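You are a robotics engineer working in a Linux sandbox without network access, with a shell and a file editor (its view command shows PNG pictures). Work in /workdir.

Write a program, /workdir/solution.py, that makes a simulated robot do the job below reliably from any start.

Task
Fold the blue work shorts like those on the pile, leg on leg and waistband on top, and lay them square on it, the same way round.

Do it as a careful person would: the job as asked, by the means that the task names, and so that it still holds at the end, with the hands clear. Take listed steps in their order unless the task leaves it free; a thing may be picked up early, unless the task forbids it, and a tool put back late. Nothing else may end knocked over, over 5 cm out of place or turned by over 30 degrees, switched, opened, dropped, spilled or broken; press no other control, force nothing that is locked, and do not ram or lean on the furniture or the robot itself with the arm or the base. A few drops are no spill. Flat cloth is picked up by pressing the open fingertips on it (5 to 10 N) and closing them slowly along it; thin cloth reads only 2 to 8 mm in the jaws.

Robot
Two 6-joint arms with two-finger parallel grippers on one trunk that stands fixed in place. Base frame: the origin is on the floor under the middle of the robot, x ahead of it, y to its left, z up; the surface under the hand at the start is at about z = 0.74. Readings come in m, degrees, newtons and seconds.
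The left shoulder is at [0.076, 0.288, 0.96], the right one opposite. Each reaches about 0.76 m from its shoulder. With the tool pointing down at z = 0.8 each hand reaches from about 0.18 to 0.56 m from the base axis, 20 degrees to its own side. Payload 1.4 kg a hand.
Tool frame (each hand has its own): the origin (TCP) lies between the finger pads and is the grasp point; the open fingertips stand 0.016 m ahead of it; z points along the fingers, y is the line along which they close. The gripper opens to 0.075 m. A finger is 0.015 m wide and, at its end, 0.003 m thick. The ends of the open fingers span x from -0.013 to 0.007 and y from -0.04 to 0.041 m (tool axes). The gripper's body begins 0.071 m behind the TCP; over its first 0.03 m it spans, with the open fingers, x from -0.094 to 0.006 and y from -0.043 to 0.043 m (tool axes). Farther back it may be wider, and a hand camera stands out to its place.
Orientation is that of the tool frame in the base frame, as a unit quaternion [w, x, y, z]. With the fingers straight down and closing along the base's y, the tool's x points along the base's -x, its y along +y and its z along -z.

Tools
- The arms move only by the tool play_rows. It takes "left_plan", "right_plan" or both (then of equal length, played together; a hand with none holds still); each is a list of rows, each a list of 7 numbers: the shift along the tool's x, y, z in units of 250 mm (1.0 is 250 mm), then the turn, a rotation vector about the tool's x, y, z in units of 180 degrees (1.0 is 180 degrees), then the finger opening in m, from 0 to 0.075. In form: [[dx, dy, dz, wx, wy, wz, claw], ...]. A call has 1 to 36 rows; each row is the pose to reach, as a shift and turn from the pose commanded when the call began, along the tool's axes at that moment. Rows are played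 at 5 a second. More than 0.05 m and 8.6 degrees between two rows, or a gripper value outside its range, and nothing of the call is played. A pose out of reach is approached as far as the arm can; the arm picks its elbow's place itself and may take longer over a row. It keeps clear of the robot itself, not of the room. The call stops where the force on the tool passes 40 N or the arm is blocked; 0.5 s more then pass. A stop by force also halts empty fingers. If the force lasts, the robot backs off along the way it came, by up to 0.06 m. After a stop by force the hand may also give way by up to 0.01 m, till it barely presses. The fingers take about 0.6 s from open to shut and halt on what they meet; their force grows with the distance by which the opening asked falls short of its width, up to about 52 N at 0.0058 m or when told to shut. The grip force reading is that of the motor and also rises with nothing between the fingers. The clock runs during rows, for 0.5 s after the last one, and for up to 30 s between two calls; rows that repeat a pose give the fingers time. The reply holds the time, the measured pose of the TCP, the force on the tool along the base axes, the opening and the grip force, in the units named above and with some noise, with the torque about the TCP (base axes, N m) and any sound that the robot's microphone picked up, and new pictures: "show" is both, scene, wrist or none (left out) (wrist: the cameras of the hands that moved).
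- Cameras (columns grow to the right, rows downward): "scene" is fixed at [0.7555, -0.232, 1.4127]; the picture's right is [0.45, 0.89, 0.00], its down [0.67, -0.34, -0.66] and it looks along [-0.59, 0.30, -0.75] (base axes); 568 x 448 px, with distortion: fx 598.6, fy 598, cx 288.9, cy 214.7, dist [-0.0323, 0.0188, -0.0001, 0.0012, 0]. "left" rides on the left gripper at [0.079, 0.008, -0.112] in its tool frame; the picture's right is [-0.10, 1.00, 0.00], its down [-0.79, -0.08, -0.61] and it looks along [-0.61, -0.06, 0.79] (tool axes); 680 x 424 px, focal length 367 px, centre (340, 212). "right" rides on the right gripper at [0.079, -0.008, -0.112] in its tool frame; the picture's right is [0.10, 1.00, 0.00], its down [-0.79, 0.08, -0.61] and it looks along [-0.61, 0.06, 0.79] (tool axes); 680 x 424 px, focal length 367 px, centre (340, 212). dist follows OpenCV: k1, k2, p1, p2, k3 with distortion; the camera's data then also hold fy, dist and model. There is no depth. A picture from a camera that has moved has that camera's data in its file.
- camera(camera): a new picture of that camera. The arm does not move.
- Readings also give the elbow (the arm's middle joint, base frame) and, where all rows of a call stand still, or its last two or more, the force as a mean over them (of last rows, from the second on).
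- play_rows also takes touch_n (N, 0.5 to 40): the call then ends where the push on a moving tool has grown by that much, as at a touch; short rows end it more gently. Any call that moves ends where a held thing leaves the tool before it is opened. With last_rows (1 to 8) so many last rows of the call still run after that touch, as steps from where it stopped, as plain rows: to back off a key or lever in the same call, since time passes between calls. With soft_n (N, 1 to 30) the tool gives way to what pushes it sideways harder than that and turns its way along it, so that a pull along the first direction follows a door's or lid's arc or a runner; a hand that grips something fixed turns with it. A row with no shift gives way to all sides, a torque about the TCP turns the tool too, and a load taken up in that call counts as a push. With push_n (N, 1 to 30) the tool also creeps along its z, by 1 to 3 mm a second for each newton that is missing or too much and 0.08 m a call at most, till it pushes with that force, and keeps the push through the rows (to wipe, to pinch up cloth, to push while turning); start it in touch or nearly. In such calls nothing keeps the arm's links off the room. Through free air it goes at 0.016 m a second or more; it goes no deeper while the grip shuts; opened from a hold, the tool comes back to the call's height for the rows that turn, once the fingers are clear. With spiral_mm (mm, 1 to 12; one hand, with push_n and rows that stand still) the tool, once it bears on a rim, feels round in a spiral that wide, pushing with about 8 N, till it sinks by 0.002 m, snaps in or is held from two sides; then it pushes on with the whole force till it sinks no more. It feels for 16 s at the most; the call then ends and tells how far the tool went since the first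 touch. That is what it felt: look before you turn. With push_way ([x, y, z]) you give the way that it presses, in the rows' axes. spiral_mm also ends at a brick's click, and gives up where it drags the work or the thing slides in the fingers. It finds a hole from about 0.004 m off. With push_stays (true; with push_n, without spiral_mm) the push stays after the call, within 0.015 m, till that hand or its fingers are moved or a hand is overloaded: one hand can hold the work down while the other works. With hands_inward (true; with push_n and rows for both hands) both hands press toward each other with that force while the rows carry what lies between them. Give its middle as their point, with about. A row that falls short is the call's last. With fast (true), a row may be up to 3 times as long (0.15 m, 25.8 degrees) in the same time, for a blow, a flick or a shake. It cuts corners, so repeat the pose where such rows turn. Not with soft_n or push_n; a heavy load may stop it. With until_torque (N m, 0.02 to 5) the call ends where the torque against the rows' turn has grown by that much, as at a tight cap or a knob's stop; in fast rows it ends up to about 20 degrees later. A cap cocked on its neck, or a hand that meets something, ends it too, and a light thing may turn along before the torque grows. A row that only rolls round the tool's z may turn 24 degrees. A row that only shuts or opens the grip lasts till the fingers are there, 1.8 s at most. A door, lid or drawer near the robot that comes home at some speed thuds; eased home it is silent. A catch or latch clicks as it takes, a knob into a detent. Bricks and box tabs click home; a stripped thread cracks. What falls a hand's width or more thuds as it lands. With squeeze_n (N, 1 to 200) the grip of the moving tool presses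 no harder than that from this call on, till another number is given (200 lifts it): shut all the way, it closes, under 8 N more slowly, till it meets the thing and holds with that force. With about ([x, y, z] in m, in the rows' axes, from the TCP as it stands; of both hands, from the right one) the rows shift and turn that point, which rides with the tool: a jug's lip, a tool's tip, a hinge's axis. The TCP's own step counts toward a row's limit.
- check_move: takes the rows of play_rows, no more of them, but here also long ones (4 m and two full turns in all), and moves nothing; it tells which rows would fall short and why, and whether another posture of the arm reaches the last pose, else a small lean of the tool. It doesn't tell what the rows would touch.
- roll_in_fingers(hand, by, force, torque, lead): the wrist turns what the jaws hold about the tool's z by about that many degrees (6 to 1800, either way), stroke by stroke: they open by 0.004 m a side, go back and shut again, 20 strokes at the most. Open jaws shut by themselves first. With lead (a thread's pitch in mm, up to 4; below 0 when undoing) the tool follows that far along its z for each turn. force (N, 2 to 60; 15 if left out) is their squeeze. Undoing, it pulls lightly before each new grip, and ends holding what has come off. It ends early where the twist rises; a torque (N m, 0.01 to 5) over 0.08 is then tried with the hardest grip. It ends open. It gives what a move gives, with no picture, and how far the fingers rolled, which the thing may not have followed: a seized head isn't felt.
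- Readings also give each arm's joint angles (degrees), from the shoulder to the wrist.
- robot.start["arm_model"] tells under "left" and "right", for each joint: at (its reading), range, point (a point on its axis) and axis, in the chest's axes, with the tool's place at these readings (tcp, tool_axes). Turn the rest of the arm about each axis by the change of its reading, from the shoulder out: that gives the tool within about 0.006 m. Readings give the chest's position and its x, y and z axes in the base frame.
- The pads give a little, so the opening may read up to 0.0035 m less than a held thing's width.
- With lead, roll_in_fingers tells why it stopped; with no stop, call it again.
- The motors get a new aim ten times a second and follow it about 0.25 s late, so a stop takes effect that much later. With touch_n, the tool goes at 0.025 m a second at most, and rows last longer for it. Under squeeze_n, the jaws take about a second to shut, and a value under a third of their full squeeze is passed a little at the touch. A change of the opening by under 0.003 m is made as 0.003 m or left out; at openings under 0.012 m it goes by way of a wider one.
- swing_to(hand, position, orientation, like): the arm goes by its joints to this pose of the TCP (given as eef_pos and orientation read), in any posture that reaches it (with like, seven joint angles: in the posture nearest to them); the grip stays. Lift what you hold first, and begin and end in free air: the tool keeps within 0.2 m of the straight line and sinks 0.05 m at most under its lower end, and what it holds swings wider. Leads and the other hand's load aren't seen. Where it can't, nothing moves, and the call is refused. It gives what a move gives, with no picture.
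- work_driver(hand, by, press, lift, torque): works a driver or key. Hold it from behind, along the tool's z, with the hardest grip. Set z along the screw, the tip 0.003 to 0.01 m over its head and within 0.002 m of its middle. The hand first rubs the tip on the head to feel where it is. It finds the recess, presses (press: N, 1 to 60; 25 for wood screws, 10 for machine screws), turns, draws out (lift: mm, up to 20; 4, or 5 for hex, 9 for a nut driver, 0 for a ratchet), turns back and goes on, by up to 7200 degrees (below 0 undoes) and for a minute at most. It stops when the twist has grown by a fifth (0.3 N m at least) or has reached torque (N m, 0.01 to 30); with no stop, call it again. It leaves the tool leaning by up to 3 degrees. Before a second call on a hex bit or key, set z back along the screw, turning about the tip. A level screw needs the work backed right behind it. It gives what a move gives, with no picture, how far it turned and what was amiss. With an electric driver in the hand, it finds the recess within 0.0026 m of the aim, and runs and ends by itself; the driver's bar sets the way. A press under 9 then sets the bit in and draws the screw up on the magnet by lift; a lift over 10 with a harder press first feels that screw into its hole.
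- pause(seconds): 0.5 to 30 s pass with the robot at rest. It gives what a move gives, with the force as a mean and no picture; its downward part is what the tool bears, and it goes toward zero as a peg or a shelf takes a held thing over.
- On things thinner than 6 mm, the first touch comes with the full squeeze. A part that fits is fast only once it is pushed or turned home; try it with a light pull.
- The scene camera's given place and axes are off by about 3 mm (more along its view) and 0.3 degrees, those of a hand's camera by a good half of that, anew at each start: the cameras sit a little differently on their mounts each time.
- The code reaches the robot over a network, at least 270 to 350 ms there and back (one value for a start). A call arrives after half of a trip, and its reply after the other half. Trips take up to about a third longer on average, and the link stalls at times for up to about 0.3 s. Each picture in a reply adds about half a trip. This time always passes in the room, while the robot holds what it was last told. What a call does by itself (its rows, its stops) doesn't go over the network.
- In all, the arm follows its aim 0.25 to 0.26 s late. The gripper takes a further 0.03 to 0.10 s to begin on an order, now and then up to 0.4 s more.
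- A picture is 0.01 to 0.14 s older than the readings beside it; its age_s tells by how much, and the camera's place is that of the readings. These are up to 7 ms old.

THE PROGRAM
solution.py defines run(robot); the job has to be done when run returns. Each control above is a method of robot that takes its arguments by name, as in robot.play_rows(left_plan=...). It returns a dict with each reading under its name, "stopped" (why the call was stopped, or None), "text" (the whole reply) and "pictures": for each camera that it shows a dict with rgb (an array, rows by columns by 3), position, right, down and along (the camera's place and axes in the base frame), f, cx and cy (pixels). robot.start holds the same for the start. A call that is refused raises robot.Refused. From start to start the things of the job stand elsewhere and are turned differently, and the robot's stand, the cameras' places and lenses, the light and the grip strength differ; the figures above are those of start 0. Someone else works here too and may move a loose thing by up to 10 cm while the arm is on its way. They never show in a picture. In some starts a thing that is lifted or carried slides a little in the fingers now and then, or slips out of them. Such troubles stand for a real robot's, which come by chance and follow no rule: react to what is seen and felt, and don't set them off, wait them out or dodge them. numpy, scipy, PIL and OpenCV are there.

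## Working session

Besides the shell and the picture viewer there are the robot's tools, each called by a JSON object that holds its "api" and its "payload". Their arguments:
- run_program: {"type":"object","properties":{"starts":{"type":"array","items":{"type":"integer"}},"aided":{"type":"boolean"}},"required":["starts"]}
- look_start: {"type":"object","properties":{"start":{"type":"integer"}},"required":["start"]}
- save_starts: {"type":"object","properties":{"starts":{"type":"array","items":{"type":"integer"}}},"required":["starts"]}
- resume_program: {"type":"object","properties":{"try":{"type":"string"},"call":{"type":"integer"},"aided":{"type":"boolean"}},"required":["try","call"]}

Start 0 reads:
clock: 0.0
left_eef_pos: [0.3263, 0.0767, 0.9522]
left_orientation: [0.003, 0.001, 1.0, 0.001]
left_wrist_force: [0.8, -0.5, -0.9]
left_torque: [0.01, -0.03, 0.01]
left_finger_gap: 0.075
left_grasp_force: 0.1
left_joint angles: [35.8, 24.4, 0.0, 81.0, 74.4, 90.3, 35.8]
left_elbow: [0.1649, 0.224, 1.1999]
right_eef_pos: [0.3498, -0.1827, 0.9526]
right_orientation: [0.0, 0.001, 1.0, 0.003]
right_wrist_force: [-0.2, -0.6, -0.2]
right_torque: [0.01, 0.02, -0.05]
right_finger_gap: 0.075
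right_grasp_force: 0.2
right_joint angles: [19.3, 18.1, 0.0, 89.8, 72.1, 89.7, 19.3]
right_elbow: [0.1559, -0.2659, 1.2112]
chest position: [0.0001, 0.0002, 0.96]
chest axes: [[1.0, -0.0004, 0.0], [0.0004, 1.0, 0.0], [0.0, 0.0, 1.0]]
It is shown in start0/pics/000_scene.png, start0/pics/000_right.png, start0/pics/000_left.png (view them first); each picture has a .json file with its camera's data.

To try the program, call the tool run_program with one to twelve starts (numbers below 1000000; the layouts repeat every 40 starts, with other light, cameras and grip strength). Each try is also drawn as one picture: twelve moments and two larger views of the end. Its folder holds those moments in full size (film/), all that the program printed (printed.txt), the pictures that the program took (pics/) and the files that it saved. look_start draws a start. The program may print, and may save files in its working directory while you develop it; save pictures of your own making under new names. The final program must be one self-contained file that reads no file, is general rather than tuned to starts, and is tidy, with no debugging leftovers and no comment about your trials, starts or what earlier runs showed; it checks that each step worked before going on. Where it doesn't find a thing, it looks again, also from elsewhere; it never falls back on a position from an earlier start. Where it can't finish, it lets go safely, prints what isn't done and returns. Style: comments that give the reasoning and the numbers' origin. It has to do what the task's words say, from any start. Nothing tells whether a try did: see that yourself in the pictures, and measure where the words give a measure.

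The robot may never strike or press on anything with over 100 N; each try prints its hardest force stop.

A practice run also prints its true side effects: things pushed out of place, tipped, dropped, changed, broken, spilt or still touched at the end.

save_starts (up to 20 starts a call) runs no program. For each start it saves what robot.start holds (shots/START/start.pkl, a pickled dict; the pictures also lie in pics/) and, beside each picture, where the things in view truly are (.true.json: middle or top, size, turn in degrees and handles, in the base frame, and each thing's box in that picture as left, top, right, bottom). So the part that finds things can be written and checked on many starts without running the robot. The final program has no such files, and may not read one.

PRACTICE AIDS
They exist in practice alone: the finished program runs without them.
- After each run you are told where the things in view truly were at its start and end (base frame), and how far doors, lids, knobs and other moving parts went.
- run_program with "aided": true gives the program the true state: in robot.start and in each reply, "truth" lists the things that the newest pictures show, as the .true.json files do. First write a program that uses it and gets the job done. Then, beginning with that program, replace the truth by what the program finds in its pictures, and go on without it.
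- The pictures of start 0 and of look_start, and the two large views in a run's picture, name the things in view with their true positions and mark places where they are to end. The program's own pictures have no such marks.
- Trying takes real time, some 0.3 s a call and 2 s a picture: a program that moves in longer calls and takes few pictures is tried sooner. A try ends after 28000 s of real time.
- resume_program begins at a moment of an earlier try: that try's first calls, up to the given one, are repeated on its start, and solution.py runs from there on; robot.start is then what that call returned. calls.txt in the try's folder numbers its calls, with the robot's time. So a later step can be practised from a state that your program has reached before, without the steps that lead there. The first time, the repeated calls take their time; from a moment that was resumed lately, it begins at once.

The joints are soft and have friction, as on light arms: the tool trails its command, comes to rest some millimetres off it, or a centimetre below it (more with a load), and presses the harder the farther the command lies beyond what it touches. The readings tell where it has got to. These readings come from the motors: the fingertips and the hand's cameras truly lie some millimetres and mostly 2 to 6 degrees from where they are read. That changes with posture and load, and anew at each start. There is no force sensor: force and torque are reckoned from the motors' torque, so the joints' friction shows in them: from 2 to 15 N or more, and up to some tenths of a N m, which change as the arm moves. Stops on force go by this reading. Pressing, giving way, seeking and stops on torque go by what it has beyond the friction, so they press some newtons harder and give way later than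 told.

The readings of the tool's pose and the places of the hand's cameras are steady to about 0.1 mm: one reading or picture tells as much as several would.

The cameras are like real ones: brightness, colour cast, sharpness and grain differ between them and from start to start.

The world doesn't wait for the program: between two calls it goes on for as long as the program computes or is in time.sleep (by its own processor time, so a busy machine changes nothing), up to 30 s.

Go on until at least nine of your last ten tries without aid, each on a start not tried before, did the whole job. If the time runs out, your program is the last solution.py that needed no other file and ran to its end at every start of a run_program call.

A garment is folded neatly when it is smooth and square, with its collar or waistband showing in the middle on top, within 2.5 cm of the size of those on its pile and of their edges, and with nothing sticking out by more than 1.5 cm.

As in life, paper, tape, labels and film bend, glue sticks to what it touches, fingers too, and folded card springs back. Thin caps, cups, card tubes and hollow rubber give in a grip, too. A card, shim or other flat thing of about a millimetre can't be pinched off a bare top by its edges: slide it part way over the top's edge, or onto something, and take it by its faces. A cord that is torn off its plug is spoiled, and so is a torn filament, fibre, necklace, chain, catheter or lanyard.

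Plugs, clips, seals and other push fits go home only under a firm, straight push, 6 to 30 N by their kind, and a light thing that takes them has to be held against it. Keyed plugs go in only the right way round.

```bash
cd /workdir; ls -laR . | head -50; cat start0/pics/*.json; nproc; free -g; python3 -c "import cv2, scipy, numpy; print(cv2.__version__, scipy.__version__, numpy.__version__)"
```

```text
.:
total 16
drwxr-xr-x  4 agent agent 4096 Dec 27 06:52 .
drwxr-xr-x 22 root  root  4096 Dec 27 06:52 ..
drwxr-xr-x  2 agent agent 4096 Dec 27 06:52 pics
drwxr-xr-x  3 agent agent 4096 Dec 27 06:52 start0

./pics:
total 8
drwxr-xr-x 2 agent agent 4096 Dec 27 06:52 .
drwxr-xr-x 4 agent agent 4096 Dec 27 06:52 ..

./start0:
total 12
drwxr-xr-x 3 agent agent 4096 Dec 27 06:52 .
drwxr-xr-x 4 agent agent 4096 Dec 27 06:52 ..
drwxr-xr-x 2 agent agent 4096 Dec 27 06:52 pics

./start0/pics:
total 992
drwxr-xr-x 2 agent agent   4096 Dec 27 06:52 .
drwxr-xr-x 3 agent agent   4096 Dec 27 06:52 ..
-rw-r--r-- 1 agent agent    198 Jan  1  1970 000_left.json
-rw-r--r-- 1 agent agent 337533 Jan  1  1970 000_left.png
-rw-r--r-- 1 agent agent    197 Jan  1  1970 000_right.json
-rw-r--r-- 1 agent agent 352134 Jan  1  1970 000_right.png
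-rw-r--r-- 1 agent agent    275 Jan  1  1970 000_scene.json
-rw-r--r-- 1 agent agent 300790 Jan  1  1970 000_scene.png
{"position": [0.2466, 0.0849, 1.0636], "right": [0.0994, 0.9951, 0.0004], "down": [0.7827, -0.0784, 0.6173], "along": [0.6144, -0.061, -0.7867], "f": 367.1, "cx": 340.0, "cy": 212.0, "age_s": 0.084}{"position": [0.2706, -0.1907, 1.064], "right": [-0.096, 0.9954, 0.0028], "down": [0.7868, 0.0742, 0.6128], "along": [0.6098, 0.0611, -0.7903], "f": 367.1, "cx": 340.0, "cy": 212.0, "age_s": 0.093}{"position": [0.7555, -0.232, 1.4127], "right": [0.4502, 0.8929, 0.0], "down": [0.6679, -0.3368, -0.6637], "along": [-0.5926, 0.2988, -0.748], "f": 598.6, "cx": 288.9, "cy": 214.7, "fy": 598.0, "dist": [-0.0323, 0.0188, -0.0001, 0.0012, 0], "model": "radial", "age_s": 0.097}2
               total        used        free      shared  buff/cache   available
Mem:               3           0           3           0           0           3
Swap:              0           0           0
4.12.0 1.16.1 2.3.5
```

View /workdir/start0/pics/000_scene.png

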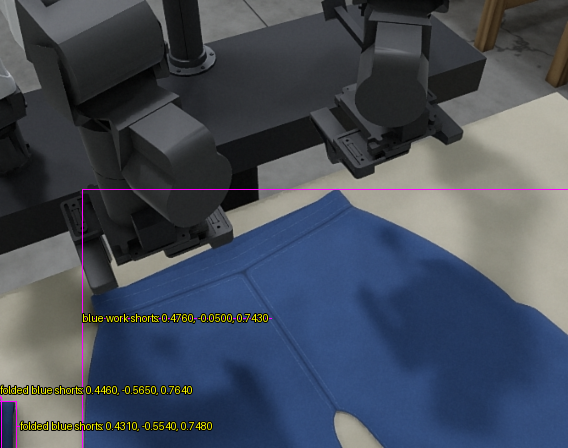

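View /workdir/start0/pics/000_right.png

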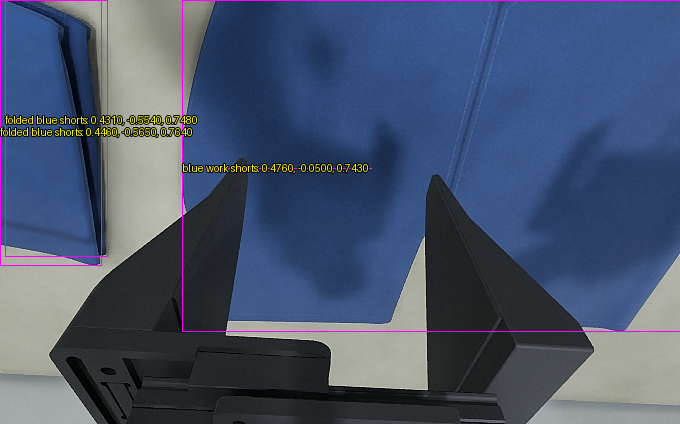

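View /workdir/start0/pics/000_left.png

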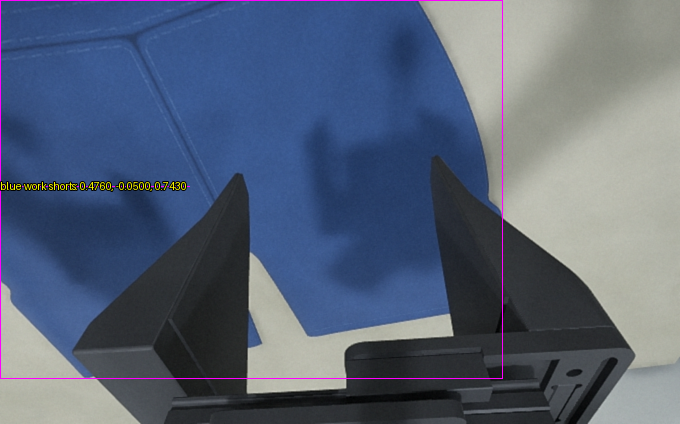

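{"api": "save_starts", "payload": {"starts": [0,1,2,3,4,5,6,7,8,9,10,11,12,13,14,15,16,17,18,19]}}

```text
shots/0: start.pkl, pics/000_scene.true.json, pics/000_right.true.json, pics/000_left.true.json
shots/1: start.pkl, pics/000_scene.true.json, pics/000_right.true.json, pics/000_left.true.json
shots/2: start.pkl, pics/000_scene.true.json, pics/000_right.true.json, pics/000_left.true.json
shots/3: start.pkl, pics/000_scene.true.json, pics/000_right.true.json, pics/000_left.true.json
shots/4: start.pkl, pics/000_scene.true.json, pics/000_right.true.json, pics/000_left.true.json
shots/5: start.pkl, pics/000_scene.true.json, pics/000_right.true.json, pics/000_left.true.json
shots/6: start.pkl, pics/000_scene.true.json, pics/000_right.true.json, pics/000_left.true.json
shots/7: start.pkl, pics/000_scene.true.json, pics/000_right.true.json, pics/000_left.true.json
shots/8: start.pkl, pics/000_scene.true.json, pics/000_right.true.json, pics/000_left.true.json
shots/9: start.pkl, pics/000_scene.true.json, pics/000_right.true.json, pics/000_left.true.json
shots/10: start.pkl, pics/000_scene.true.json, pics/000_right.true.json, pics/000_left.true.json
shots/11: start.pkl, pics/000_scene.true.json, pics/000_right.true.json, pics/000_left.true.json
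shots/12: start.pkl, pics/000_scene.true.json, pics/000_right.true.json, pics/000_left.true.json
shots/13: start.pkl, pics/000_scene.true.json, pics/000_right.true.json, pics/000_left.true.json
shots/14: start.pkl, pics/000_scene.true.json, pics/000_right.true.json, pics/000_left.true.json
shots/15: start.pkl, pics/000_scene.true.json, pics/000_right.true.json, pics/000_left.true.json
shots/16: start.pkl, pics/000_scene.true.json, pics/000_right.true.json, pics/000_left.true.json
shots/17: start.pkl, pics/000_scene.true.json, pics/000_right.true.json, pics/000_left.true.json
shots/18: start.pkl, pics/000_scene.true.json, pics/000_right.true.json, pics/000_left.true.json
shots/19: start.pkl, pics/000_scene.true.json, pics/000_right.true.json, pics/000_left.true.json
```

{"api": "look_start", "payload": {"start": 1}}

```text
clock: 0.0
left_eef_pos: [0.3092, 0.2462, 0.9526]
left_orientation: [0.001, 0.001, 1.0, 0.003]
left_wrist_force: [0.2, 0.1, 0.1]
left_torque: [0.01, 0.0, -0.01]
left_finger_gap: 0.075
left_grasp_force: 0.1
left_joint angles: [10.5, 5.9, 0.0, 104.6, 69.4, 90.3, 10.4]
left_elbow: [0.1059, 0.2909, 1.2229]
right_eef_pos: [0.2702, -0.0433, 0.9528]
right_orientation: [0.003, -0.001, 1.0, 0.001]
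right_wrist_force: [-0.4, -0.4, 0.7]
right_torque: [-0.02, 0.03, 0.0]
right_finger_gap: 0.075
right_grasp_force: 0.1
right_joint angles: [45.4, 19.6, 0.0, 87.6, 72.5, 90.1, 45.3]
right_elbow: [0.1357, -0.2229, 1.209]
chest position: [0.0, -0.0, 0.9602]
chest axes: [[1.0, -0.0004, 0.0], [0.0004, 1.0, 0.0], [0.0, 0.0, 1.0]]
pictures: runs/002_start1/pics/000_scene.png, runs/002_start1/pics/000_right.png, runs/002_start1/pics/000_left.png
```

{"api": "save_starts", "payload": {"starts": [20,21,22,23,24,25,26,27,28,29,30,31,32,33,34,35,36,37,38,39]}}

```text
shots/20: start.pkl, pics/000_scene.true.json, pics/000_right.true.json, pics/000_left.true.json
shots/21: start.pkl, pics/000_scene.true.json, pics/000_right.true.json, pics/000_left.true.json
shots/22: start.pkl, pics/000_scene.true.json, pics/000_right.true.json, pics/000_left.true.json
shots/23: start.pkl, pics/000_scene.true.json, pics/000_right.true.json, pics/000_left.true.json
shots/24: start.pkl, pics/000_scene.true.json, pics/000_right.true.json, pics/000_left.true.json
shots/25: start.pkl, pics/000_scene.true.json, pics/000_right.true.json, pics/000_left.true.json
shots/26: start.pkl, pics/000_scene.true.json, pics/000_right.true.json, pics/000_left.true.json
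shots/27: start.pkl, pics/000_scene.true.json, pics/000_right.true.json, pics/000_left.true.json
shots/28: start.pkl, pics/000_scene.true.json, pics/000_right.true.json, pics/000_left.true.json
shots/29: start.pkl, pics/000_scene.true.json, pics/000_right.true.json, pics/000_left.true.json
shots/30: start.pkl, pics/000_scene.true.json, pics/000_right.true.json, pics/000_left.true.json
shots/31: start.pkl, pics/000_scene.true.json, pics/000_right.true.json, pics/000_left.true.json
shots/32: start.pkl, pics/000_scene.true.json, pics/000_right.true.json, pics/000_left.true.json
shots/33: start.pkl, pics/000_scene.true.json, pics/000_right.true.json, pics/000_left.true.json
shots/34: start.pkl, pics/000_scene.true.json, pics/000_right.true.json, pics/000_left.true.json
shots/35: start.pkl, pics/000_scene.true.json, pics/000_right.true.json, pics/000_left.true.json
shots/36: start.pkl, pics/000_scene.true.json, pics/000_right.true.json, pics/000_left.true.json
shots/37: start.pkl, pics/000_scene.true.json, pics/000_right.true.json, pics/000_left.true.json
shots/38: start.pkl, pics/000_scene.true.json, pics/000_right.true.json, pics/000_left.true.json
shots/39: start.pkl, pics/000_scene.true.json, pics/000_right.true.json, pics/000_left.true.json
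```

```bash
cd /workdir; cat shots/0/pics/*.true.json; echo; python3 -c "
import pickle
d=pickle.load(open('shots/0/start.pkl','rb'))
for k,v in d.items():
    if k=='pictures':
        for c,p in v.items(): print(c,{a:(b if a!='rgb' else b.shape) for a,b in p.items()})
    else: print(k,repr(v))
"
```

```text
{"time_s": 0.0, "things": [{"name": "blue work shorts", "centre": [0.476, -0.05, 0.743], "corners": [[0.249, -0.261, 0.751], [0.735, -0.35, 0.746], [0.691, 0.283, 0.746], [0.221, 0.131, 0.747]], "top_z": 0.758, "own_corners": [[0.735, -0.35, 0.746], [0.691, 0.283, 0.746], [0.221, 0.131, 0.747], [0.249, -0.261, 0.751]], "lies_open": 1.0, "neck": [0.235, -0.067, 0.742], "box": [0, 0, 502, 378]}, {"name": "folded blue shorts", "centre": [0.446, -0.565, 0.764], "size": [0.317, 0.278, 0.016], "yaw": -101.0, "tilt": 0, "foot_top_z": [0.756, 0.772]}, {"name": "folded blue shorts", "centre": [0.431, -0.554, 0.748], "size": [0.317, 0.278, 0.016], "yaw": -104.0, "tilt": 0, "foot_top_z": [0.737, 0.758]}]}{"time_s": 0.0, "things": [{"name": "blue work shorts", "centre": [0.476, -0.05, 0.743], "corners": [[0.249, -0.261, 0.751], [0.735, -0.35, 0.746], [0.691, 0.283, 0.746], [0.221, 0.131, 0.747]], "top_z": 0.758, "own_corners": [[0.735, -0.35, 0.746], [0.691, 0.283, 0.746], [0.221, 0.131, 0.747], [0.249, -0.261, 0.751]], "lies_open": 1.0, "neck": [0.235, -0.067, 0.742], "box": [182, 0, 680, 331]}, {"name": "folded blue shorts", "centre": [0.446, -0.565, 0.764], "size": [0.317, 0.278, 0.016], "yaw": -101.0, "tilt": 0, "foot_top_z": [0.756, 0.772], "box": [0, 0, 101, 265]}, {"name": "folded blue shorts", "centre": [0.431, -0.554, 0.748], "size": [0.317, 0.278, 0.016], "yaw": -104.0, "tilt": 0, "foot_top_z": [0.737, 0.758], "box": [5, 0, 107, 256]}]}{"time_s": 0.0, "things": [{"name":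 "blue work shorts", "centre": [0.476, -0.05, 0.743], "corners": [[0.249, -0.261, 0.751], [0.735, -0.35, 0.746], [0.691, 0.283, 0.746], [0.221, 0.131, 0.747]], "top_z": 0.758, "own_corners": [[0.735, -0.35, 0.746], [0.691, 0.283, 0.746], [0.221, 0.131, 0.747], [0.249, -0.261, 0.751]], "lies_open": 1.0, "neck": [0.235, -0.067, 0.742], "box": [82, 189, 589, 450]}, {"name": "folded blue shorts", "centre": [0.446, -0.565, 0.764], "size": [0.317, 0.278, 0.016], "yaw": -101.0, "tilt": 0, "foot_top_z": [0.756, 0.772], "box": [-10, 397, 1, 449]}, {"name": "folded blue shorts", "centre": [0.431, -0.554, 0.748], "size": [0.317, 0.278, 0.016], "yaw": -104.0, "tilt": 0, "foot_top_z": [0.737, 0.758], "box": [-2, 401, 16, 449]}]}
stopped None
text 'clock: 0.0\nleft_eef_pos: [0.3263, 0.0767, 0.9522]\nleft_orientation: [0.003, 0.001, 1.0, 0.001]\nleft_wrist_force: [0.8, -0.5, -0.9]\nleft_torque: [0.01, -0.03, 0.01]\nleft_finger_gap: 0.075\nleft_grasp_force: 0.1\nleft_joint angles: [35.8, 24.4, 0.0, 81.0, 74.4, 90.3, 35.8]\nleft_elbow: [0.1649, 0.224, 1.1999]\nright_eef_pos: [0.3498, -0.1827, 0.9526]\nright_orientation: [0.0, 0.001, 1.0, 0.003]\nright_wrist_force: [-0.2, -0.6, -0.2]\nright_torque: [0.01, 0.02, -0.05]\nright_finger_gap: 0.075\nright_grasp_force: 0.2\nright_joint angles: [19.3, 18.1, 0.0, 89.8, 72.1, 89.7, 19.3]\nright_elbow: [0.1559, -0.2659, 1.2112]\nchest position: [0.0001, 0.0002, 0.96]\nchest axes: [[1.0, -0.0004, 0.0], [0.0004, 1.0, 0.0], [0.0, 0.0, 1.0]]'
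clock 0.0
left_eef_pos [0.3263, 0.0767, 0.9522]
left_orientation [0.003, 0.001, 1.0, 0.001]
left_wrist_force [0.8, -0.5, -0.9]
left_torque [0.01, -0.03, 0.01]
left_finger_gap 0.075
left_grasp_force 0.1
left_joint angles [35.8, 24.4, 0.0, 81.0, 74.4, 90.3, 35.8]
left_elbow [0.1649, 0.224, 1.1999]
right_eef_pos [0.3498, -0.1827, 0.9526]
right_orientation [0.0, 0.001, 1.0, 0.003]
right_wrist_force [-0.2, -0.6, -0.2]
right_torque [0.01, 0.02, -0.05]
right_finger_gap 0.075
right_grasp_force 0.2
right_joint angles [19.3, 18.1, 0.0, 89.8, 72.1, 89.7, 19.3]
right_elbow [0.1559, -0.2659, 1.2112]
chest position [0.0001, 0.0002, 0.96]
chest axes [[1.0, -0.0004, 0.0], [0.0004, 1.0, 0.0], [0.0, 0.0, 1.0]]
scene {'position': array([ 0.7555, -0.232 ,  1.4127]), 'right': array([0.4502, 0.8929, 0.    ]), 'down': array([ 0.6679, -0.3368, -0.6637]), 'along': array([-0.5926,  0.2988, -0.748 ]), 'f': 598.6, 'cx': 288.9, 'cy': 214.7, 'fy': 598.0, 'dist': array([-0.0323,  0.0188, -0.0001,  0.0012,  0.    ]), 'model': 'radial', 'age_s': 0.097, 'rgb': (448, 568, 3)}
right {'position': array([ 0.2706, -0.1907,  1.064 ]), 'right': array([-0.096 ,  0.9954,  0.0028]), 'down': array([0.7868, 0.0742, 0.6128]), 'along': array([ 0.6098,  0.0611, -0.7903]), 'f': 367.1, 'cx': 340.0, 'cy': 212.0, 'age_s': 0.093, 'rgb': (424, 680, 3)}
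left {'position': array([0.2466, 0.0849, 1.0636]), 'right': array([9.940e-02, 9.951e-01, 4.000e-04]), 'down': array([ 0.7827, -0.0784,  0.6173]), 'along': array([ 0.6144, -0.061 , -0.7867]), 'f': 367.1, 'cx': 340.0, 'cy': 212.0, 'age_s': 0.084, 'rgb': (424, 680, 3)}
arm_model {'left': {'at': [35.85, 24.44, 0.0, 80.99, 74.35, 90.25, 35.79], 'range': [[-148.0, 173.0], [-88.0, 118.0], [0.0, 0.0], [2.0, 175.0], [-88.0, 88.0], [2.0, 178.0], [-118.0, 118.0]], 'point': [[0.06, 0.3, -0.0409], [0.0762, 0.2883, 0.0], [0.0762, 0.2883, 0.0], [0.1647, 0.2243, 0.2403], [0.3691, 0.0766, 0.233], [0.4014, 0.0534, 0.1591], [0.3695, 0.0766, 0.1237]], 'axis': [[0.0, 0.0, -1.0], [0.5856, 0.8106, 0.0], [0.0, 0.0, 0.0], [0.5856, 0.8106, 0.0], [0.5856, 0.8106, 0.0], [0.8106, -0.5856, 0.0038], [-0.0057, -0.0014, 1.0]], 'slides': [False, False, False, False, False, False, False], 'tcp': [0.3263, 0.0768, -0.0076], 'tool_axes': [[-1.0, 0.001, -0.0057], [0.001, 1.0, 0.0014], [0.0057, 0.0014, -1.0]]}, 'right': {'at': [19.25, 18.09, 0.0, 89.79, 72.05, 89.73, 19.28], 'range': [[-148.0, 173.0], [-88.0, 118.0], [0.0, 0.0], [2.0, 175.0], [-88.0, 88.0], [2.0, 178.0], [-118.0, 118.0]], 'point': [[0.06, -0.3, -0.0409], [0.0789, -0.2934, 0.0], [0.0789, -0.2934, 0.0], [0.1563, -0.2663, 0.2509], [0.3938, -0.1834, 0.2328], [0.4312, -0.1704, 0.1589], [0.3939, -0.1832, 0.1235]], 'axis': [[0.0, 0.0, 1.0], [-0.3298, 0.9441, 0.0], [0.0, 0.0, 0.0], [-0.3298, 0.9441, 0.0], [-0.3298, 0.9441, 0.0], [-0.9441, -0.3298, -0.0011], [-0.0005, 0.0048, -1.0]], 'slides': [False, False, False, False, False, False, False], 'tcp': [0.3498, -0.1826, -0.0075], 'tool_axes': [[-1.0, 0.0005, 0.0005], [0.0005, 1.0, 0.0048], [-0.0005, 0.0048, -1.0]]}}
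```

```bash
cd /workdir; python3 -c "
import pickle,json,glob,numpy as np
for s in range(40):
    d=pickle.load(open(f'shots/{s}/start.pkl','rb'))
    th={}
    for f in glob.glob(f'shots/{s}/pics/*.true.json'):
        for t in json.load(open(f))['things']:
            th[(t['name'],tuple(t['centre']))]=t
    print('---',s,'cam',d['pictures']['scene']['position'],d['pictures']['scene']['along'],d['pictures']['scene']['f'],d['pictures']['scene']['rgb'].shape,d['left_eef_pos'],d['right_eef_pos'],d['chest position'])
    for t in th.values():
        if 'own_corners' in t:
            c=np.array(t['own_corners'])[:,:2]
            w=c[2]-c[3]
            print('  ',t['name'],t['centre'],'neck',t['neck'],'waist %.3f hem %.3f len %.3f ang %.1f'%(np.linalg.norm(w),np.linalg.norm(c[1]-c[0]),np.linalg.norm((c[0]+c[1]-c[2]-c[3])/2),np.degrees(np.arctan2(w[1],w[0]))-90), c.tolist())
        else: print('  ',{k:v for k,v in t.items() if k!='box'})
"
python3 -c "
import pickle,numpy as np,cv2
for k in range(2):
    ims=[]
    for s in range(20*k,20*k+20):
        d=pickle.load(open(f'shots/{s}/start.pkl','rb'))
        im=cv2.resize(d['pictures']['scene']['rgb'][:,:,::-1],(380,300)).copy()
        cv2.putText(im,str(s),(5,25),0,0.9,(0,255,255),2)
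        ims.append(im)
    cv2.imwrite(f'pics/scenes{k}.png',np.vstack([np.hstack(ims[i*5:i*5+5]) for i in range(4)]))
"
```

```text
--- 0 cam [ 0.7555 -0.232   1.4127] [-0.5926  0.2988 -0.748 ] 598.6 (448, 568, 3) [0.3263, 0.0767, 0.9522] [0.3498, -0.1827, 0.9526] [0.0001, 0.0002, 0.96]
   blue work shorts [0.476, -0.05, 0.743] neck [0.235, -0.067, 0.742] waist 0.393 hem 0.635 len 0.479 ang 4.1 [[0.735, -0.35], [0.691, 0.283], [0.221, 0.131], [0.249, -0.261]]
   {'name': 'folded blue shorts', 'centre': [0.446, -0.565, 0.764], 'size': [0.317, 0.278, 0.016], 'yaw': -101.0, 'tilt': 0, 'foot_top_z': [0.756, 0.772]}
   {'name': 'folded blue shorts', 'centre': [0.431, -0.554, 0.748], 'size': [0.317, 0.278, 0.016], 'yaw': -104.0, 'tilt': 0, 'foot_top_z': [0.737, 0.758]}
--- 1 cam [ 0.4045 -0.463   1.2572] [-0.1578  0.8525 -0.4983] 598.6 (448, 568, 3) [0.3092, 0.2462, 0.9526] [0.2702, -0.0433, 0.9528] [0.0, -0.0, 0.9602]
   blue work shorts [0.426, 0.1, 0.743] neck [0.185, 0.083, 0.742] waist 0.393 hem 0.635 len 0.479 ang 4.1 [[0.685, -0.2], [0.641, 0.433], [0.171, 0.281], [0.199, -0.111]]
   {'name': 'folded blue shorts', 'centre': [0.381, -0.431, 0.764], 'size': [0.317, 0.278, 0.016], 'yaw': -101.0, 'tilt': 0, 'foot_top_z': [0.756, 0.772]}
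   {'name': 'folded blue shorts', 'centre': [0.366, -0.42, 0.748], 'size': [0.317, 0.278, 0.016], 'yaw': -104.0, 'tilt': 0, 'foot_top_z': [0.737, 0.758]}
--- 2 cam [0.4606 0.5437 1.2472] [-0.2324 -0.8361 -0.4969] 598.6 (448, 568, 3) [0.2981, 0.152, 1.0189] [0.3554, -0.1696, 0.9525] [-0.0002, -0.0, 0.96]
   blue work shorts [0.426, 0.0, 0.743] neck [0.185, -0.017, 0.742] waist 0.393 hem 0.635 len 0.479 ang 4.1 [[0.685, -0.3], [0.641, 0.333], [0.171, 0.181], [0.199, -0.211]]
   {'name': 'folded blue shorts', 'centre': [0.376, -0.523, 0.764], 'size': [0.317, 0.278, 0.016], 'yaw': -94.0, 'tilt': 0, 'foot_top_z': [0.756, 0.772]}
   {'name': 'folded blue shorts', 'centre': [0.356, -0.518, 0.748], 'size': [0.317, 0.278, 0.016], 'yaw': -97.0, 'tilt': 0, 'foot_top_z': [0.737, 0.758]}
--- 3 cam [ 0.7337 -0.2835  1.3886] [-0.6252  0.3176 -0.7129] 598.6 (448, 568, 3) [0.2717, 0.0342, 0.9532] [0.3089, -0.2457, 0.982] [0.0001, 0.0002, 0.9601]
   blue work shorts [0.426, -0.1, 0.743] neck [0.185, -0.117, 0.742] waist 0.393 hem 0.635 len 0.479 ang 4.1 [[0.685, -0.4], [0.641, 0.233], [0.171, 0.081], [0.199, -0.311]]
   {'name': 'folded blue shorts', 'centre': [0.398, -0.614, 0.764], 'size': [0.317, 0.278, 0.016], 'yaw': -81.0, 'tilt': 0, 'foot_top_z': [0.756, 0.772]}
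   {'name': 'folded blue shorts', 'centre': [0.381, -0.613, 0.748], 'size': [0.317, 0.278, 0.016], 'yaw': -84.0, 'tilt': 0, 'foot_top_z': [0.737, 0.758]}
--- 4 cam [ 0.4949 -0.4308  1.3885] [-0.2751  0.6494 -0.709 ] 598.6 (448, 568, 3) [0.3116, 0.1234, 0.9523] [0.3044, -0.1353, 0.9915] [-0.0, 0.0002, 0.9599]
   blue work shorts [0.426, 0.0, 0.743] neck [0.185, -0.017, 0.742] waist 0.393 hem 0.635 len 0.479 ang 4.1 [[0.685, -0.3], [0.641, 0.333], [0.171, 0.181], [0.199, -0.211]]
   {'name': 'folded blue shorts', 'centre': [0.372, -0.513, 0.764], 'size': [0.317, 0.278, 0.016], 'yaw': -93.0, 'tilt': 0, 'foot_top_z': [0.756, 0.772]}
   {'name': 'folded blue shorts', 'centre': [0.351, -0.509, 0.748], 'size': [0.317, 0.278, 0.016], 'yaw': -96.0, 'tilt': 0, 'foot_top_z': [0.737, 0.758]}
--- 5 cam [ 0.7251 -0.1928  1.4084] [-0.6235  0.2406 -0.7438] 598.6 (448, 568, 3) [0.3153, 0.1086, 0.9814] [0.3318, -0.2129, 0.9525] [-0.0001, 0.0001, 0.9598]
   blue work shorts [0.426, -0.05, 0.743] neck [0.185, -0.067, 0.742] waist 0.393 hem 0.635 len 0.479 ang 4.1 [[0.685, -0.35], [0.641, 0.283], [0.171, 0.131], [0.199, -0.261]]
   {'name': 'folded blue shorts', 'centre': [0.382, -0.572, 0.764], 'size': [0.317, 0.278, 0.016], 'yaw': -75.0, 'tilt': 0, 'foot_top_z': [0.756, 0.772]}
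   {'name': 'folded blue shorts', 'centre': [0.363, -0.568, 0.748], 'size': [0.317, 0.278, 0.016], 'yaw': -77.0, 'tilt': 0, 'foot_top_z': [0.737, 0.758]}
--- 6 cam [0.5762 0.4464 1.3377] [-0.3902 -0.6665 -0.6353] 598.6 (448, 568, 3) [0.3081, 0.1296, 0.9531] [0.3093, -0.1229, 0.9522] [-0.0001, -0.0, 0.96]
   blue work shorts [0.426, 0.0, 0.743] neck [0.185, -0.017, 0.742] waist 0.393 hem 0.635 len 0.479 ang 4.1 [[0.685, -0.3], [0.641, 0.333], [0.171, 0.181], [0.199, -0.211]]
   {'name': 'folded blue shorts', 'centre': [0.388, -0.521, 0.764], 'size': [0.317, 0.278, 0.016], 'yaw': -95.0, 'tilt': 0, 'foot_top_z': [0.756, 0.772]}
   {'name': 'folded blue shorts', 'centre': [0.369, -0.514, 0.748], 'size': [0.317, 0.278, 0.016], 'yaw': -98.0, 'tilt': 0, 'foot_top_z': [0.737, 0.758]}
--- 7 cam [ 0.7176 -0.0756  1.4279] [-0.6218  0.1187 -0.7741] 598.6 (448, 568, 3) [0.3585, 0.1658, 0.9527] [0.3113, -0.1193, 0.9526] [0.0001, 0.0002, 0.9601]
   blue work shorts [0.426, 0.0, 0.743] neck [0.185, -0.017, 0.742] waist 0.393 hem 0.635 len 0.479 ang 4.1 [[0.685, -0.3], [0.641, 0.333], [0.171, 0.181], [0.199, -0.211]]
   {'name': 'folded blue shorts', 'centre': [0.412, -0.501, 0.764], 'size': [0.317, 0.278, 0.016], 'yaw': -89.0, 'tilt': 0, 'foot_top_z': [0.756, 0.772]}
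   {'name': 'folded blue shorts', 'centre': [0.392, -0.504, 0.748], 'size': [0.317, 0.278, 0.016], 'yaw': -91.0, 'tilt': 0, 'foot_top_z': [0.737, 0.758]}
--- 8 cam [0.6766 0.3034 1.4343] [-0.4754 -0.4108 -0.778 ] 598.6 (448, 568, 3) [0.3472, 0.187, 0.9526] [0.3159, -0.1071, 0.9526] [0.0, -0.0001, 0.96]
   blue work shorts [0.476, 0.05, 0.743] neck [0.235, 0.033, 0.742] waist 0.393 hem 0.635 len 0.479 ang 4.1 [[0.735, -0.25], [0.691, 0.383], [0.221, 0.231], [0.249, -0.161]]
   {'name': 'folded blue shorts', 'centre': [0.441, -0.465, 0.764], 'size': [0.317, 0.278, 0.016], 'yaw': -77.0, 'tilt': 0, 'foot_top_z': [0.756, 0.772]}
   {'name': 'folded blue shorts', 'centre': [0.424, -0.463, 0.748], 'size': [0.317, 0.278, 0.016], 'yaw': -80.0, 'tilt': 0, 'foot_top_z': [0.737, 0.758]}
--- 9 cam [0.6815 0.3466 1.3492] [-0.4387 -0.5896 -0.6781] 598.6 (448, 568, 3) [0.3497, 0.1847, 0.9527] [0.2962, -0.1542, 0.9814] [-0.0001, 0.0001, 0.9599]
   blue work shorts [0.426, 0.0, 0.743] neck [0.185, -0.017, 0.742] waist 0.393 hem 0.635 len 0.479 ang 4.1 [[0.685, -0.3], [0.641, 0.333], [0.171, 0.181], [0.199, -0.211]]
   {'name': 'folded blue shorts', 'centre': [0.402, -0.512, 0.764], 'size': [0.317, 0.278, 0.016], 'yaw': -90.0, 'tilt': 0, 'foot_top_z': [0.756, 0.772]}
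   {'name': 'folded blue shorts', 'centre': [0.382, -0.513, 0.748], 'size': [0.317, 0.278, 0.016], 'yaw': -93.0, 'tilt': 0, 'foot_top_z': [0.737, 0.758]}
--- 10 cam [0.5276 0.4488 1.2386] [-0.3378 -0.8103 -0.4789] 598.6 (448, 568, 3) [0.2671, 0.0532, 0.9528] [0.3638, -0.2202, 0.9522] [0.0, 0.0, 0.96]
   blue work shorts [0.426, -0.1, 0.743] neck [0.185, -0.117, 0.742] waist 0.393 hem 0.635 len 0.479 ang 4.1 [[0.685, -0.4], [0.641, 0.233], [0.171, 0.081], [0.199, -0.311]]
   {'name': 'folded blue shorts', 'centre': [0.395, -0.617, 0.764], 'size': [0.317, 0.278, 0.016], 'yaw': -88.0, 'tilt': 0, 'foot_top_z': [0.756, 0.772]}
   {'name': 'folded blue shorts', 'centre': [0.376, -0.619, 0.748], 'size': [0.317, 0.278, 0.016], 'yaw': -90.0, 'tilt': 0, 'foot_top_z': [0.737, 0.758]}
--- 11 cam [ 0.5954 -0.2213  1.4485] [-0.4352  0.4045 -0.8043] 598.6 (448, 568, 3) [0.3235, 0.2243, 0.9982] [0.3089, -0.1236, 0.9527] [-0.0001, 0.0, 0.96]
   blue work shorts [0.426, 0.05, 0.743] neck [0.185, 0.033, 0.742] waist 0.393 hem 0.635 len 0.479 ang 4.1 [[0.685, -0.25], [0.641, 0.383], [0.171, 0.231], [0.199, -0.161]]
   {'name': 'folded blue shorts', 'centre': [0.333, -0.494, 0.764], 'size': [0.317, 0.278, 0.016], 'yaw': -89.0, 'tilt': 0, 'foot_top_z': [0.756, 0.772]}
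   {'name': 'folded blue shorts', 'centre': [0.313, -0.497, 0.748], 'size': [0.317, 0.278, 0.016], 'yaw': -92.0, 'tilt': 0, 'foot_top_z': [0.737, 0.758]}
--- 12 cam [ 0.533  -0.3794  1.3516] [-0.3434  0.6491 -0.6788] 598.6 (448, 568, 3) [0.3428, 0.1986, 0.9524] [0.3233, -0.0756, 0.9525] [0.0001, 0.0, 0.9602]
   blue work shorts [0.426, 0.05, 0.743] neck [0.185, 0.033, 0.742] waist 0.393 hem 0.635 len 0.479 ang 4.1 [[0.685, -0.25], [0.641, 0.383], [0.171, 0.231], [0.199, -0.161]]
--- 13 cam [ 0.7742 -0.2322  1.348 ] [-0.676   0.3477 -0.6497] 598.6 (448, 568, 3) [0.2554, 0.0931, 1.0137] [0.3501, -0.1811, 0.9524] [0.0, 0.0001, 0.96]
   blue work shorts [0.426, 0.0, 0.743] neck [0.185, -0.017, 0.742] waist 0.393 hem 0.635 len 0.479 ang 4.1 [[0.685, -0.3], [0.641, 0.333], [0.171, 0.181], [0.199, -0.211]]
   {'name': 'folded blue shorts', 'centre': [0.4, -0.506, 0.764], 'size': [0.317, 0.278, 0.016], 'yaw': -89.0, 'tilt': 0, 'foot_top_z': [0.756, 0.772]}
   {'name': 'folded blue shorts', 'centre': [0.38, -0.509, 0.748], 'size': [0.317, 0.278, 0.016], 'yaw': -92.0, 'tilt': 0, 'foot_top_z': [0.737, 0.758]}
--- 14 cam [0.7764 0.3582 1.3573] [-0.6491 -0.3575 -0.6714] 598.6 (448, 568, 3) [0.3196, 0.2305, 0.9525] [0.2701, -0.0313, 0.9524] [-0.0002, -0.0001, 0.9601]
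   blue work shorts [0.476, 0.1, 0.743] neck [0.235, 0.083, 0.742] waist 0.393 hem 0.635 len 0.479 ang 4.1 [[0.735, -0.2], [0.691, 0.433], [0.221, 0.281], [0.249, -0.111]]
   {'name': 'folded blue shorts', 'centre': [0.452, -0.412, 0.764], 'size': [0.317, 0.278, 0.016], 'yaw': -73.0, 'tilt': 0, 'foot_top_z': [0.756, 0.772]}
   {'name': 'folded blue shorts', 'centre': [0.432, -0.408, 0.748], 'size': [0.317, 0.278, 0.016], 'yaw': -76.0, 'tilt': 0, 'foot_top_z': [0.737, 0.758]}
--- 15 cam [ 0.724  -0.4007  1.2767] [-0.6115  0.5525 -0.5664] 598.6 (448, 568, 3) [0.3173, 0.1077, 0.9526] [0.2836, -0.1759, 0.9932] [-0.0001, -0.0001, 0.96]
   blue work shorts [0.426, -0.05, 0.743] neck [0.185, -0.067, 0.742] waist 0.393 hem 0.635 len 0.479 ang 4.1 [[0.685, -0.35], [0.641, 0.283], [0.171, 0.131], [0.199, -0.261]]
--- 16 cam [ 0.7516 -0.2441  1.3524] [-0.6427  0.2955 -0.7068] 598.6 (448, 568, 3) [0.3115, 0.1174, 0.9866] [0.2984, -0.1502, 0.9949] [0.0, -0.0001, 0.96]
   blue work shorts [0.426, 0.0, 0.743] neck [0.185, -0.017, 0.742] waist 0.393 hem 0.635 len 0.479 ang 4.1 [[0.685, -0.3], [0.641, 0.333], [0.171, 0.181], [0.199, -0.211]]
--- 17 cam [ 0.6566 -0.4385  1.266 ] [-0.5127  0.6625 -0.5461] 598.6 (448, 568, 3) [0.3108, 0.1224, 0.9819] [0.3143, -0.1142, 0.9967] [0.0, -0.0001, 0.9599]
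   blue work shorts [0.426, 0.0, 0.743] neck [0.185, -0.017, 0.742] waist 0.393 hem 0.635 len 0.479 ang 4.1 [[0.685, -0.3], [0.641, 0.333], [0.171, 0.181], [0.199, -0.211]]
--- 18 cam [ 0.343  -0.5406  1.2425] [-0.0646  0.882  -0.4668] 598.6 (448, 568, 3) [0.3528, 0.1755, 0.9526] [0.2575, -0.0877, 0.9923] [0.0003, 0.0001, 0.9601]
   blue work shorts [0.442, 0.065, 0.743] neck [0.202, 0.037, 0.742] waist 0.393 hem 0.634 len 0.479 ang 6.7 [[0.714, -0.223], [0.642, 0.407], [0.179, 0.234], [0.225, -0.156]]
--- 19 cam [0.1811 0.4306 1.2875] [ 0.2664 -0.8209 -0.5051] 598.6 (448, 568, 3) [0.2661, 0.0593, 0.9968] [0.308, -0.2462, 1.025] [-0.0001, 0.0002, 0.9599]
   blue work shorts [0.476, -0.1, 0.743] neck [0.235, -0.117, 0.742] waist 0.393 hem 0.635 len 0.479 ang 4.1 [[0.735, -0.4], [0.691, 0.233], [0.221, 0.081], [0.249, -0.311]]
--- 20 cam [0.6014 0.49   1.2361] [-0.4378 -0.7491 -0.4971] 598.6 (448, 568, 3) [0.3116, 0.1186, 0.993] [0.2995, -0.1472, 0.9862] [0.0, -0.0002, 0.96]
   blue work shorts [0.426, 0.0, 0.743] neck [0.185, -0.017, 0.742] waist 0.393 hem 0.635 len 0.479 ang 4.1 [[0.685, -0.3], [0.641, 0.333], [0.171, 0.181], [0.199, -0.211]]
--- 21 cam [ 0.7225 -0.2263  1.4123] [-0.6184  0.2336 -0.7503] 598.6 (448, 568, 3) [0.2652, 0.0618, 1.0037] [0.3687, -0.2241, 0.9521] [-0.0, -0.0, 0.9601]
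   blue work shorts [0.426, -0.1, 0.743] neck [0.185, -0.117, 0.742] waist 0.393 hem 0.635 len 0.479 ang 4.1 [[0.685, -0.4], [0.641, 0.233], [0.171, 0.081], [0.199, -0.311]]
   {'name': 'folded blue shorts', 'centre': [0.425, -0.629, 0.764], 'size': [0.317, 0.278, 0.016], 'yaw': -88.0, 'tilt': 0, 'foot_top_z': [0.756, 0.772]}
   {'name': 'folded blue shorts', 'centre': [0.405, -0.632, 0.748], 'size': [0.317, 0.278, 0.016], 'yaw': -91.0, 'tilt': 0, 'foot_top_z': [0.737, 0.758]}
--- 22 cam [0.7752 0.2765 1.2538] [-0.6901 -0.4998 -0.5234] 598.6 (448, 568, 3) [0.3225, 0.0822, 0.9532] [0.2754, -0.1895, 1.0281] [-0.0, 0.0001, 0.96]
   blue work shorts [0.426, -0.1, 0.743] neck [0.185, -0.117, 0.742] waist 0.393 hem 0.635 len 0.479 ang 4.1 [[0.685, -0.4], [0.641, 0.233], [0.171, 0.081], [0.199, -0.311]]
--- 23 cam [ 0.6866 -0.2126  1.426 ] [-0.5616  0.3265 -0.7603] 598.6 (448, 568, 3) [0.3126, 0.1215, 0.9847] [0.3567, -0.1682, 0.9524] [0.0001, 0.0002, 0.9599]
   blue work shorts [0.426, 0.0, 0.743] neck [0.185, -0.017, 0.742] waist 0.393 hem 0.635 len 0.479 ang 4.1 [[0.685, -0.3], [0.641, 0.333], [0.171, 0.181], [0.199, -0.211]]
   {'name': 'folded blue shorts', 'centre': [0.407, -0.531, 0.764], 'size': [0.317, 0.278, 0.016], 'yaw': -91.0, 'tilt': 0, 'foot_top_z': [0.756, 0.772]}
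   {'name': 'folded blue shorts', 'centre': [0.387, -0.532, 0.748], 'size': [0.317, 0.278, 0.016], 'yaw': -93.0, 'tilt': 0, 'foot_top_z': [0.737, 0.758]}
--- 24 cam [ 0.7625 -0.2795  1.3359] [-0.6551  0.4155 -0.631 ] 598.6 (448, 568, 3) [0.3157, 0.1063, 0.9758] [0.3466, -0.1877, 0.9523] [-0.0002, -0.0, 0.9599]
   blue work shorts [0.426, 0.0, 0.743] neck [0.185, -0.017, 0.742] waist 0.393 hem 0.635 len 0.479 ang 4.1 [[0.685, -0.3], [0.641, 0.333], [0.171, 0.181], [0.199, -0.211]]
   {'name': 'folded blue shorts', 'centre': [0.39, -0.56, 0.764], 'size': [0.317, 0.278, 0.016], 'yaw': -107.0, 'tilt': 0, 'foot_top_z': [0.756, 0.772]}
   {'name': 'folded blue shorts', 'centre': [0.381, -0.544, 0.748], 'size': [0.317, 0.278, 0.016], 'yaw': -110.0, 'tilt': 0, 'foot_top_z': [0.737, 0.758]}
--- 25 cam [ 0.3643 -0.4901  1.3105] [-0.093   0.7919 -0.6035] 598.6 (448, 568, 3) [0.3508, 0.1801, 0.9524] [0.2581, -0.0863, 1.004] [0.0002, -0.0001, 0.96]
   blue work shorts [0.426, 0.0, 0.743] neck [0.185, -0.017, 0.742] waist 0.393 hem 0.635 len 0.479 ang 4.1 [[0.685, -0.3], [0.641, 0.333], [0.171, 0.181], [0.199, -0.211]]
--- 26 cam [ 0.7112 -0.0929  1.4329] [-0.6102  0.1458 -0.7787] 598.6 (448, 568, 3) [0.3124, 0.1164, 0.9527] [0.3104, -0.1213, 0.9526] [0.0001, 0.0002, 0.9599]
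   blue work shorts [0.426, 0.0, 0.743] neck [0.185, -0.017, 0.742] waist 0.393 hem 0.635 len 0.479 ang 4.1 [[0.685, -0.3], [0.641, 0.333], [0.171, 0.181], [0.199, -0.211]]
   {'name': 'folded blue shorts', 'centre': [0.401, -0.494, 0.764], 'size': [0.317, 0.278, 0.016], 'yaw': -97.0, 'tilt': 0, 'foot_top_z': [0.756, 0.772]}
   {'name': 'folded blue shorts', 'centre': [0.383, -0.486, 0.748], 'size': [0.317, 0.278, 0.016], 'yaw': -99.0, 'tilt': 0, 'foot_top_z': [0.737, 0.758]}
--- 27 cam [0.7393 0.1721 1.393 ] [-0.6411 -0.2648 -0.7203] 598.6 (448, 568, 3) [0.3072, 0.1303, 0.9527] [0.3166, -0.1028, 0.9744] [0.0001, 0.0, 0.9601]
   blue work shorts [0.426, 0.0, 0.743] neck [0.185, -0.017, 0.742] waist 0.393 hem 0.635 len 0.479 ang 4.1 [[0.685, -0.3], [0.641, 0.333], [0.171, 0.181], [0.199, -0.211]]
--- 28 cam [ 0.5204 -0.5512  1.2726] [-0.244   0.7965 -0.5532] 598.6 (448, 568, 3) [0.3135, 0.113, 0.9529] [0.3038, -0.138, 0.9759] [0.0001, 0.0, 0.9598]
   blue work shorts [0.476, -0.05, 0.743] neck [0.235, -0.067, 0.742] waist 0.393 hem 0.635 len 0.479 ang 4.1 [[0.735, -0.35], [0.691, 0.283], [0.221, 0.131], [0.249, -0.261]]
--- 29 cam [ 0.7507 -0.0714  1.4484] [-0.5976  0.0508 -0.8002] 598.6 (448, 568, 3) [0.3118, 0.1177, 0.9531] [0.3523, -0.1777, 0.9526] [0.0, -0.0001, 0.9602]
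   blue work shorts [0.476, -0.05, 0.743] neck [0.235, -0.067, 0.742] waist 0.393 hem 0.635 len 0.479 ang 4.1 [[0.735, -0.35], [0.691, 0.283], [0.221, 0.131], [0.249, -0.261]]
   {'name': 'folded blue shorts', 'centre': [0.417, -0.55, 0.764], 'size': [0.317, 0.278, 0.016], 'yaw': -81.0, 'tilt': 0, 'foot_top_z': [0.756, 0.772]}
   {'name': 'folded blue shorts', 'centre': [0.4, -0.549, 0.748], 'size': [0.317, 0.278, 0.016], 'yaw': -84.0, 'tilt': 0, 'foot_top_z': [0.737, 0.758]}
--- 30 cam [0.175  0.4827 1.3447] [ 0.1976 -0.7729 -0.603 ] 598.6 (448, 568, 3) [0.2525, 0.1014, 1.0155] [0.3098, -0.1228, 0.9527] [0.0001, -0.0, 0.96]
   blue work shorts [0.426, 0.0, 0.743] neck [0.185, -0.017, 0.742] waist 0.393 hem 0.635 len 0.479 ang 4.1 [[0.685, -0.3], [0.641, 0.333], [0.171, 0.181], [0.199, -0.211]]
   {'name': 'folded blue shorts', 'centre': [0.401, -0.491, 0.764], 'size': [0.317, 0.278, 0.016], 'yaw': -96.0, 'tilt': 0, 'foot_top_z': [0.756, 0.772]}
   {'name': 'folded blue shorts', 'centre': [0.382, -0.483, 0.748], 'size': [0.317, 0.278, 0.016], 'yaw': -98.0, 'tilt': 0, 'foot_top_z': [0.737, 0.758]}
--- 31 cam [0.7277 0.0308 1.4196] [-0.636  -0.108  -0.7641] 598.6 (448, 568, 3) [0.3175, 0.1018, 0.9529] [0.3227, -0.2265, 1.0165] [-0.0, 0.0, 0.96]
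   blue work shorts [0.426, -0.05, 0.743] neck [0.185, -0.067, 0.742] waist 0.393 hem 0.635 len 0.479 ang 4.1 [[0.685, -0.35], [0.641, 0.283], [0.171, 0.131], [0.199, -0.261]]
   {'name': 'folded blue shorts', 'centre': [0.366, -0.589, 0.764], 'size': [0.317, 0.278, 0.016], 'yaw': -93.0, 'tilt': 0, 'foot_top_z': [0.756, 0.772]}
   {'name': 'folded blue shorts', 'centre': [0.345, -0.587, 0.748], 'size': [0.317, 0.278, 0.016], 'yaw': -95.0, 'tilt': 0, 'foot_top_z': [0.737, 0.758]}
--- 32 cam [0.6134 0.3824 1.4318] [-0.4431 -0.468  -0.7646] 598.6 (448, 568, 3) [0.3008, 0.2543, 1.0185] [0.2674, -0.0529, 0.9523] [0.0001, -0.0001, 0.96]
   blue work shorts [0.426, 0.1, 0.743] neck [0.185, 0.083, 0.742] waist 0.393 hem 0.635 len 0.479 ang 4.1 [[0.685, -0.2], [0.641, 0.433], [0.171, 0.281], [0.199, -0.111]]
   {'name': 'folded blue shorts', 'centre': [0.403, -0.397, 0.764], 'size': [0.317, 0.278, 0.016], 'yaw': -91.0, 'tilt': 0, 'foot_top_z': [0.756, 0.772]}
   {'name': 'folded blue shorts', 'centre': [0.383, -0.397, 0.748], 'size': [0.317, 0.278, 0.016], 'yaw': -94.0, 'tilt': 0, 'foot_top_z': [0.737, 0.758]}
--- 33 cam [0.762  0.0506 1.3926] [-0.683  -0.0788 -0.7261] 598.6 (448, 568, 3) [0.3141, 0.1106, 0.953] [0.2937, -0.1571, 0.9856] [-0.0003, -0.0002, 0.9601]
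   blue work shorts [0.426, 0.0, 0.743] neck [0.185, -0.017, 0.742] waist 0.393 hem 0.635 len 0.479 ang 4.1 [[0.685, -0.3], [0.641, 0.333], [0.171, 0.181], [0.199, -0.211]]
   {'name': 'folded blue shorts', 'centre': [0.336, -0.47, 0.764], 'size': [0.317, 0.278, 0.016], 'yaw': -88.0, 'tilt': 0, 'foot_top_z': [0.756, 0.772]}
   {'name': 'folded blue shorts', 'centre': [0.317, -0.472, 0.748], 'size': [0.317, 0.278, 0.016], 'yaw': -91.0, 'tilt': 0, 'foot_top_z': [0.737, 0.758]}
--- 34 cam [0.5904 0.423  1.352 ] [-0.4231 -0.6012 -0.6779] 598.6 (448, 568, 3) [0.3038, 0.1386, 1.0066] [0.3104, -0.1232, 0.953] [-0.0001, 0.0, 0.96]
   blue work shorts [0.426, 0.05, 0.743] neck [0.185, 0.033, 0.742] waist 0.393 hem 0.635 len 0.479 ang 4.1 [[0.685, -0.25], [0.641, 0.383], [0.171, 0.231], [0.199, -0.161]]
   {'name': 'folded blue shorts', 'centre': [0.425, -0.456, 0.764], 'size': [0.317, 0.278, 0.016], 'yaw': -86.0, 'tilt': 0, 'foot_top_z': [0.756, 0.772]}
   {'name': 'folded blue shorts', 'centre': [0.406, -0.457, 0.748], 'size': [0.317, 0.278, 0.016], 'yaw': -88.0, 'tilt': 0, 'foot_top_z': [0.737, 0.758]}
--- 35 cam [0.3162 0.4825 1.2478] [ 0.0529 -0.8842 -0.464 ] 598.6 (448, 568, 3) [0.2677, 0.0505, 0.9529] [0.3253, -0.2235, 0.9873] [-0.0001, 0.0002, 0.96]
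   blue work shorts [0.476, -0.1, 0.743] neck [0.235, -0.117, 0.742] waist 0.393 hem 0.635 len 0.479 ang 4.1 [[0.735, -0.4], [0.691, 0.233], [0.221, 0.081], [0.249, -0.311]]
--- 36 cam [ 0.8115 -0.2736  1.3633] [-0.7012  0.1976 -0.6851] 598.6 (448, 568, 3) [0.27, 0.037, 0.9535] [0.3149, -0.2378, 0.9978] [0.0, 0.0, 0.9601]
   blue work shorts [0.476, -0.1, 0.743] neck [0.235, -0.117, 0.742] waist 0.393 hem 0.635 len 0.479 ang 4.1 [[0.735, -0.4], [0.691, 0.233], [0.221, 0.081], [0.249, -0.311]]
--- 37 cam [0.7288 0.0605 1.4269] [-0.6344  0.0249 -0.7726] 598.6 (448, 568, 3) [0.3305, 0.2133, 0.9794] [0.2696, -0.0346, 0.9531] [0.0002, 0.0001, 0.9602]
   blue work shorts [0.426, 0.1, 0.743] neck [0.185, 0.083, 0.742] waist 0.393 hem 0.635 len 0.479 ang 4.1 [[0.685, -0.2], [0.641, 0.433], [0.171, 0.281], [0.199, -0.111]]
--- 38 cam [0.7726 0.0211 1.3855] [-0.6971  0.0264 -0.7164] 598.6 (448, 568, 3) [0.3259, 0.2245, 0.9527] [0.2631, -0.0707, 1.0096] [-0.0001, 0.0001, 0.96]
   blue work shorts [0.426, 0.05, 0.743] neck [0.185, 0.033, 0.742] waist 0.393 hem 0.635 len 0.479 ang 4.1 [[0.685, -0.25], [0.641, 0.383], [0.171, 0.231], [0.199, -0.161]]
--- 39 cam [ 0.7008 -0.2787  1.343 ] [-0.5294  0.5119 -0.6766] 598.6 (448, 568, 3) [0.3685, 0.2496, 0.9522] [0.2686, -0.052, 0.9737] [-0.0, -0.0002, 0.96]
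   blue work shorts [0.476, 0.1, 0.743] neck [0.235, 0.083, 0.742] waist 0.393 hem 0.635 len 0.479 ang 4.1 [[0.735, -0.2], [0.691, 0.433], [0.221, 0.281], [0.249, -0.111]]
   {'name': 'folded blue shorts', 'centre': [0.434, -0.422, 0.764], 'size': [0.317, 0.278, 0.016], 'yaw': -80.0, 'tilt': 0, 'foot_top_z': [0.756, 0.772]}
   {'name': 'folded blue shorts', 'centre': [0.416, -0.421, 0.748], 'size': [0.317, 0.278, 0.016], 'yaw': -83.0, 'tilt': 0, 'foot_top_z': [0.737, 0.758]}
```

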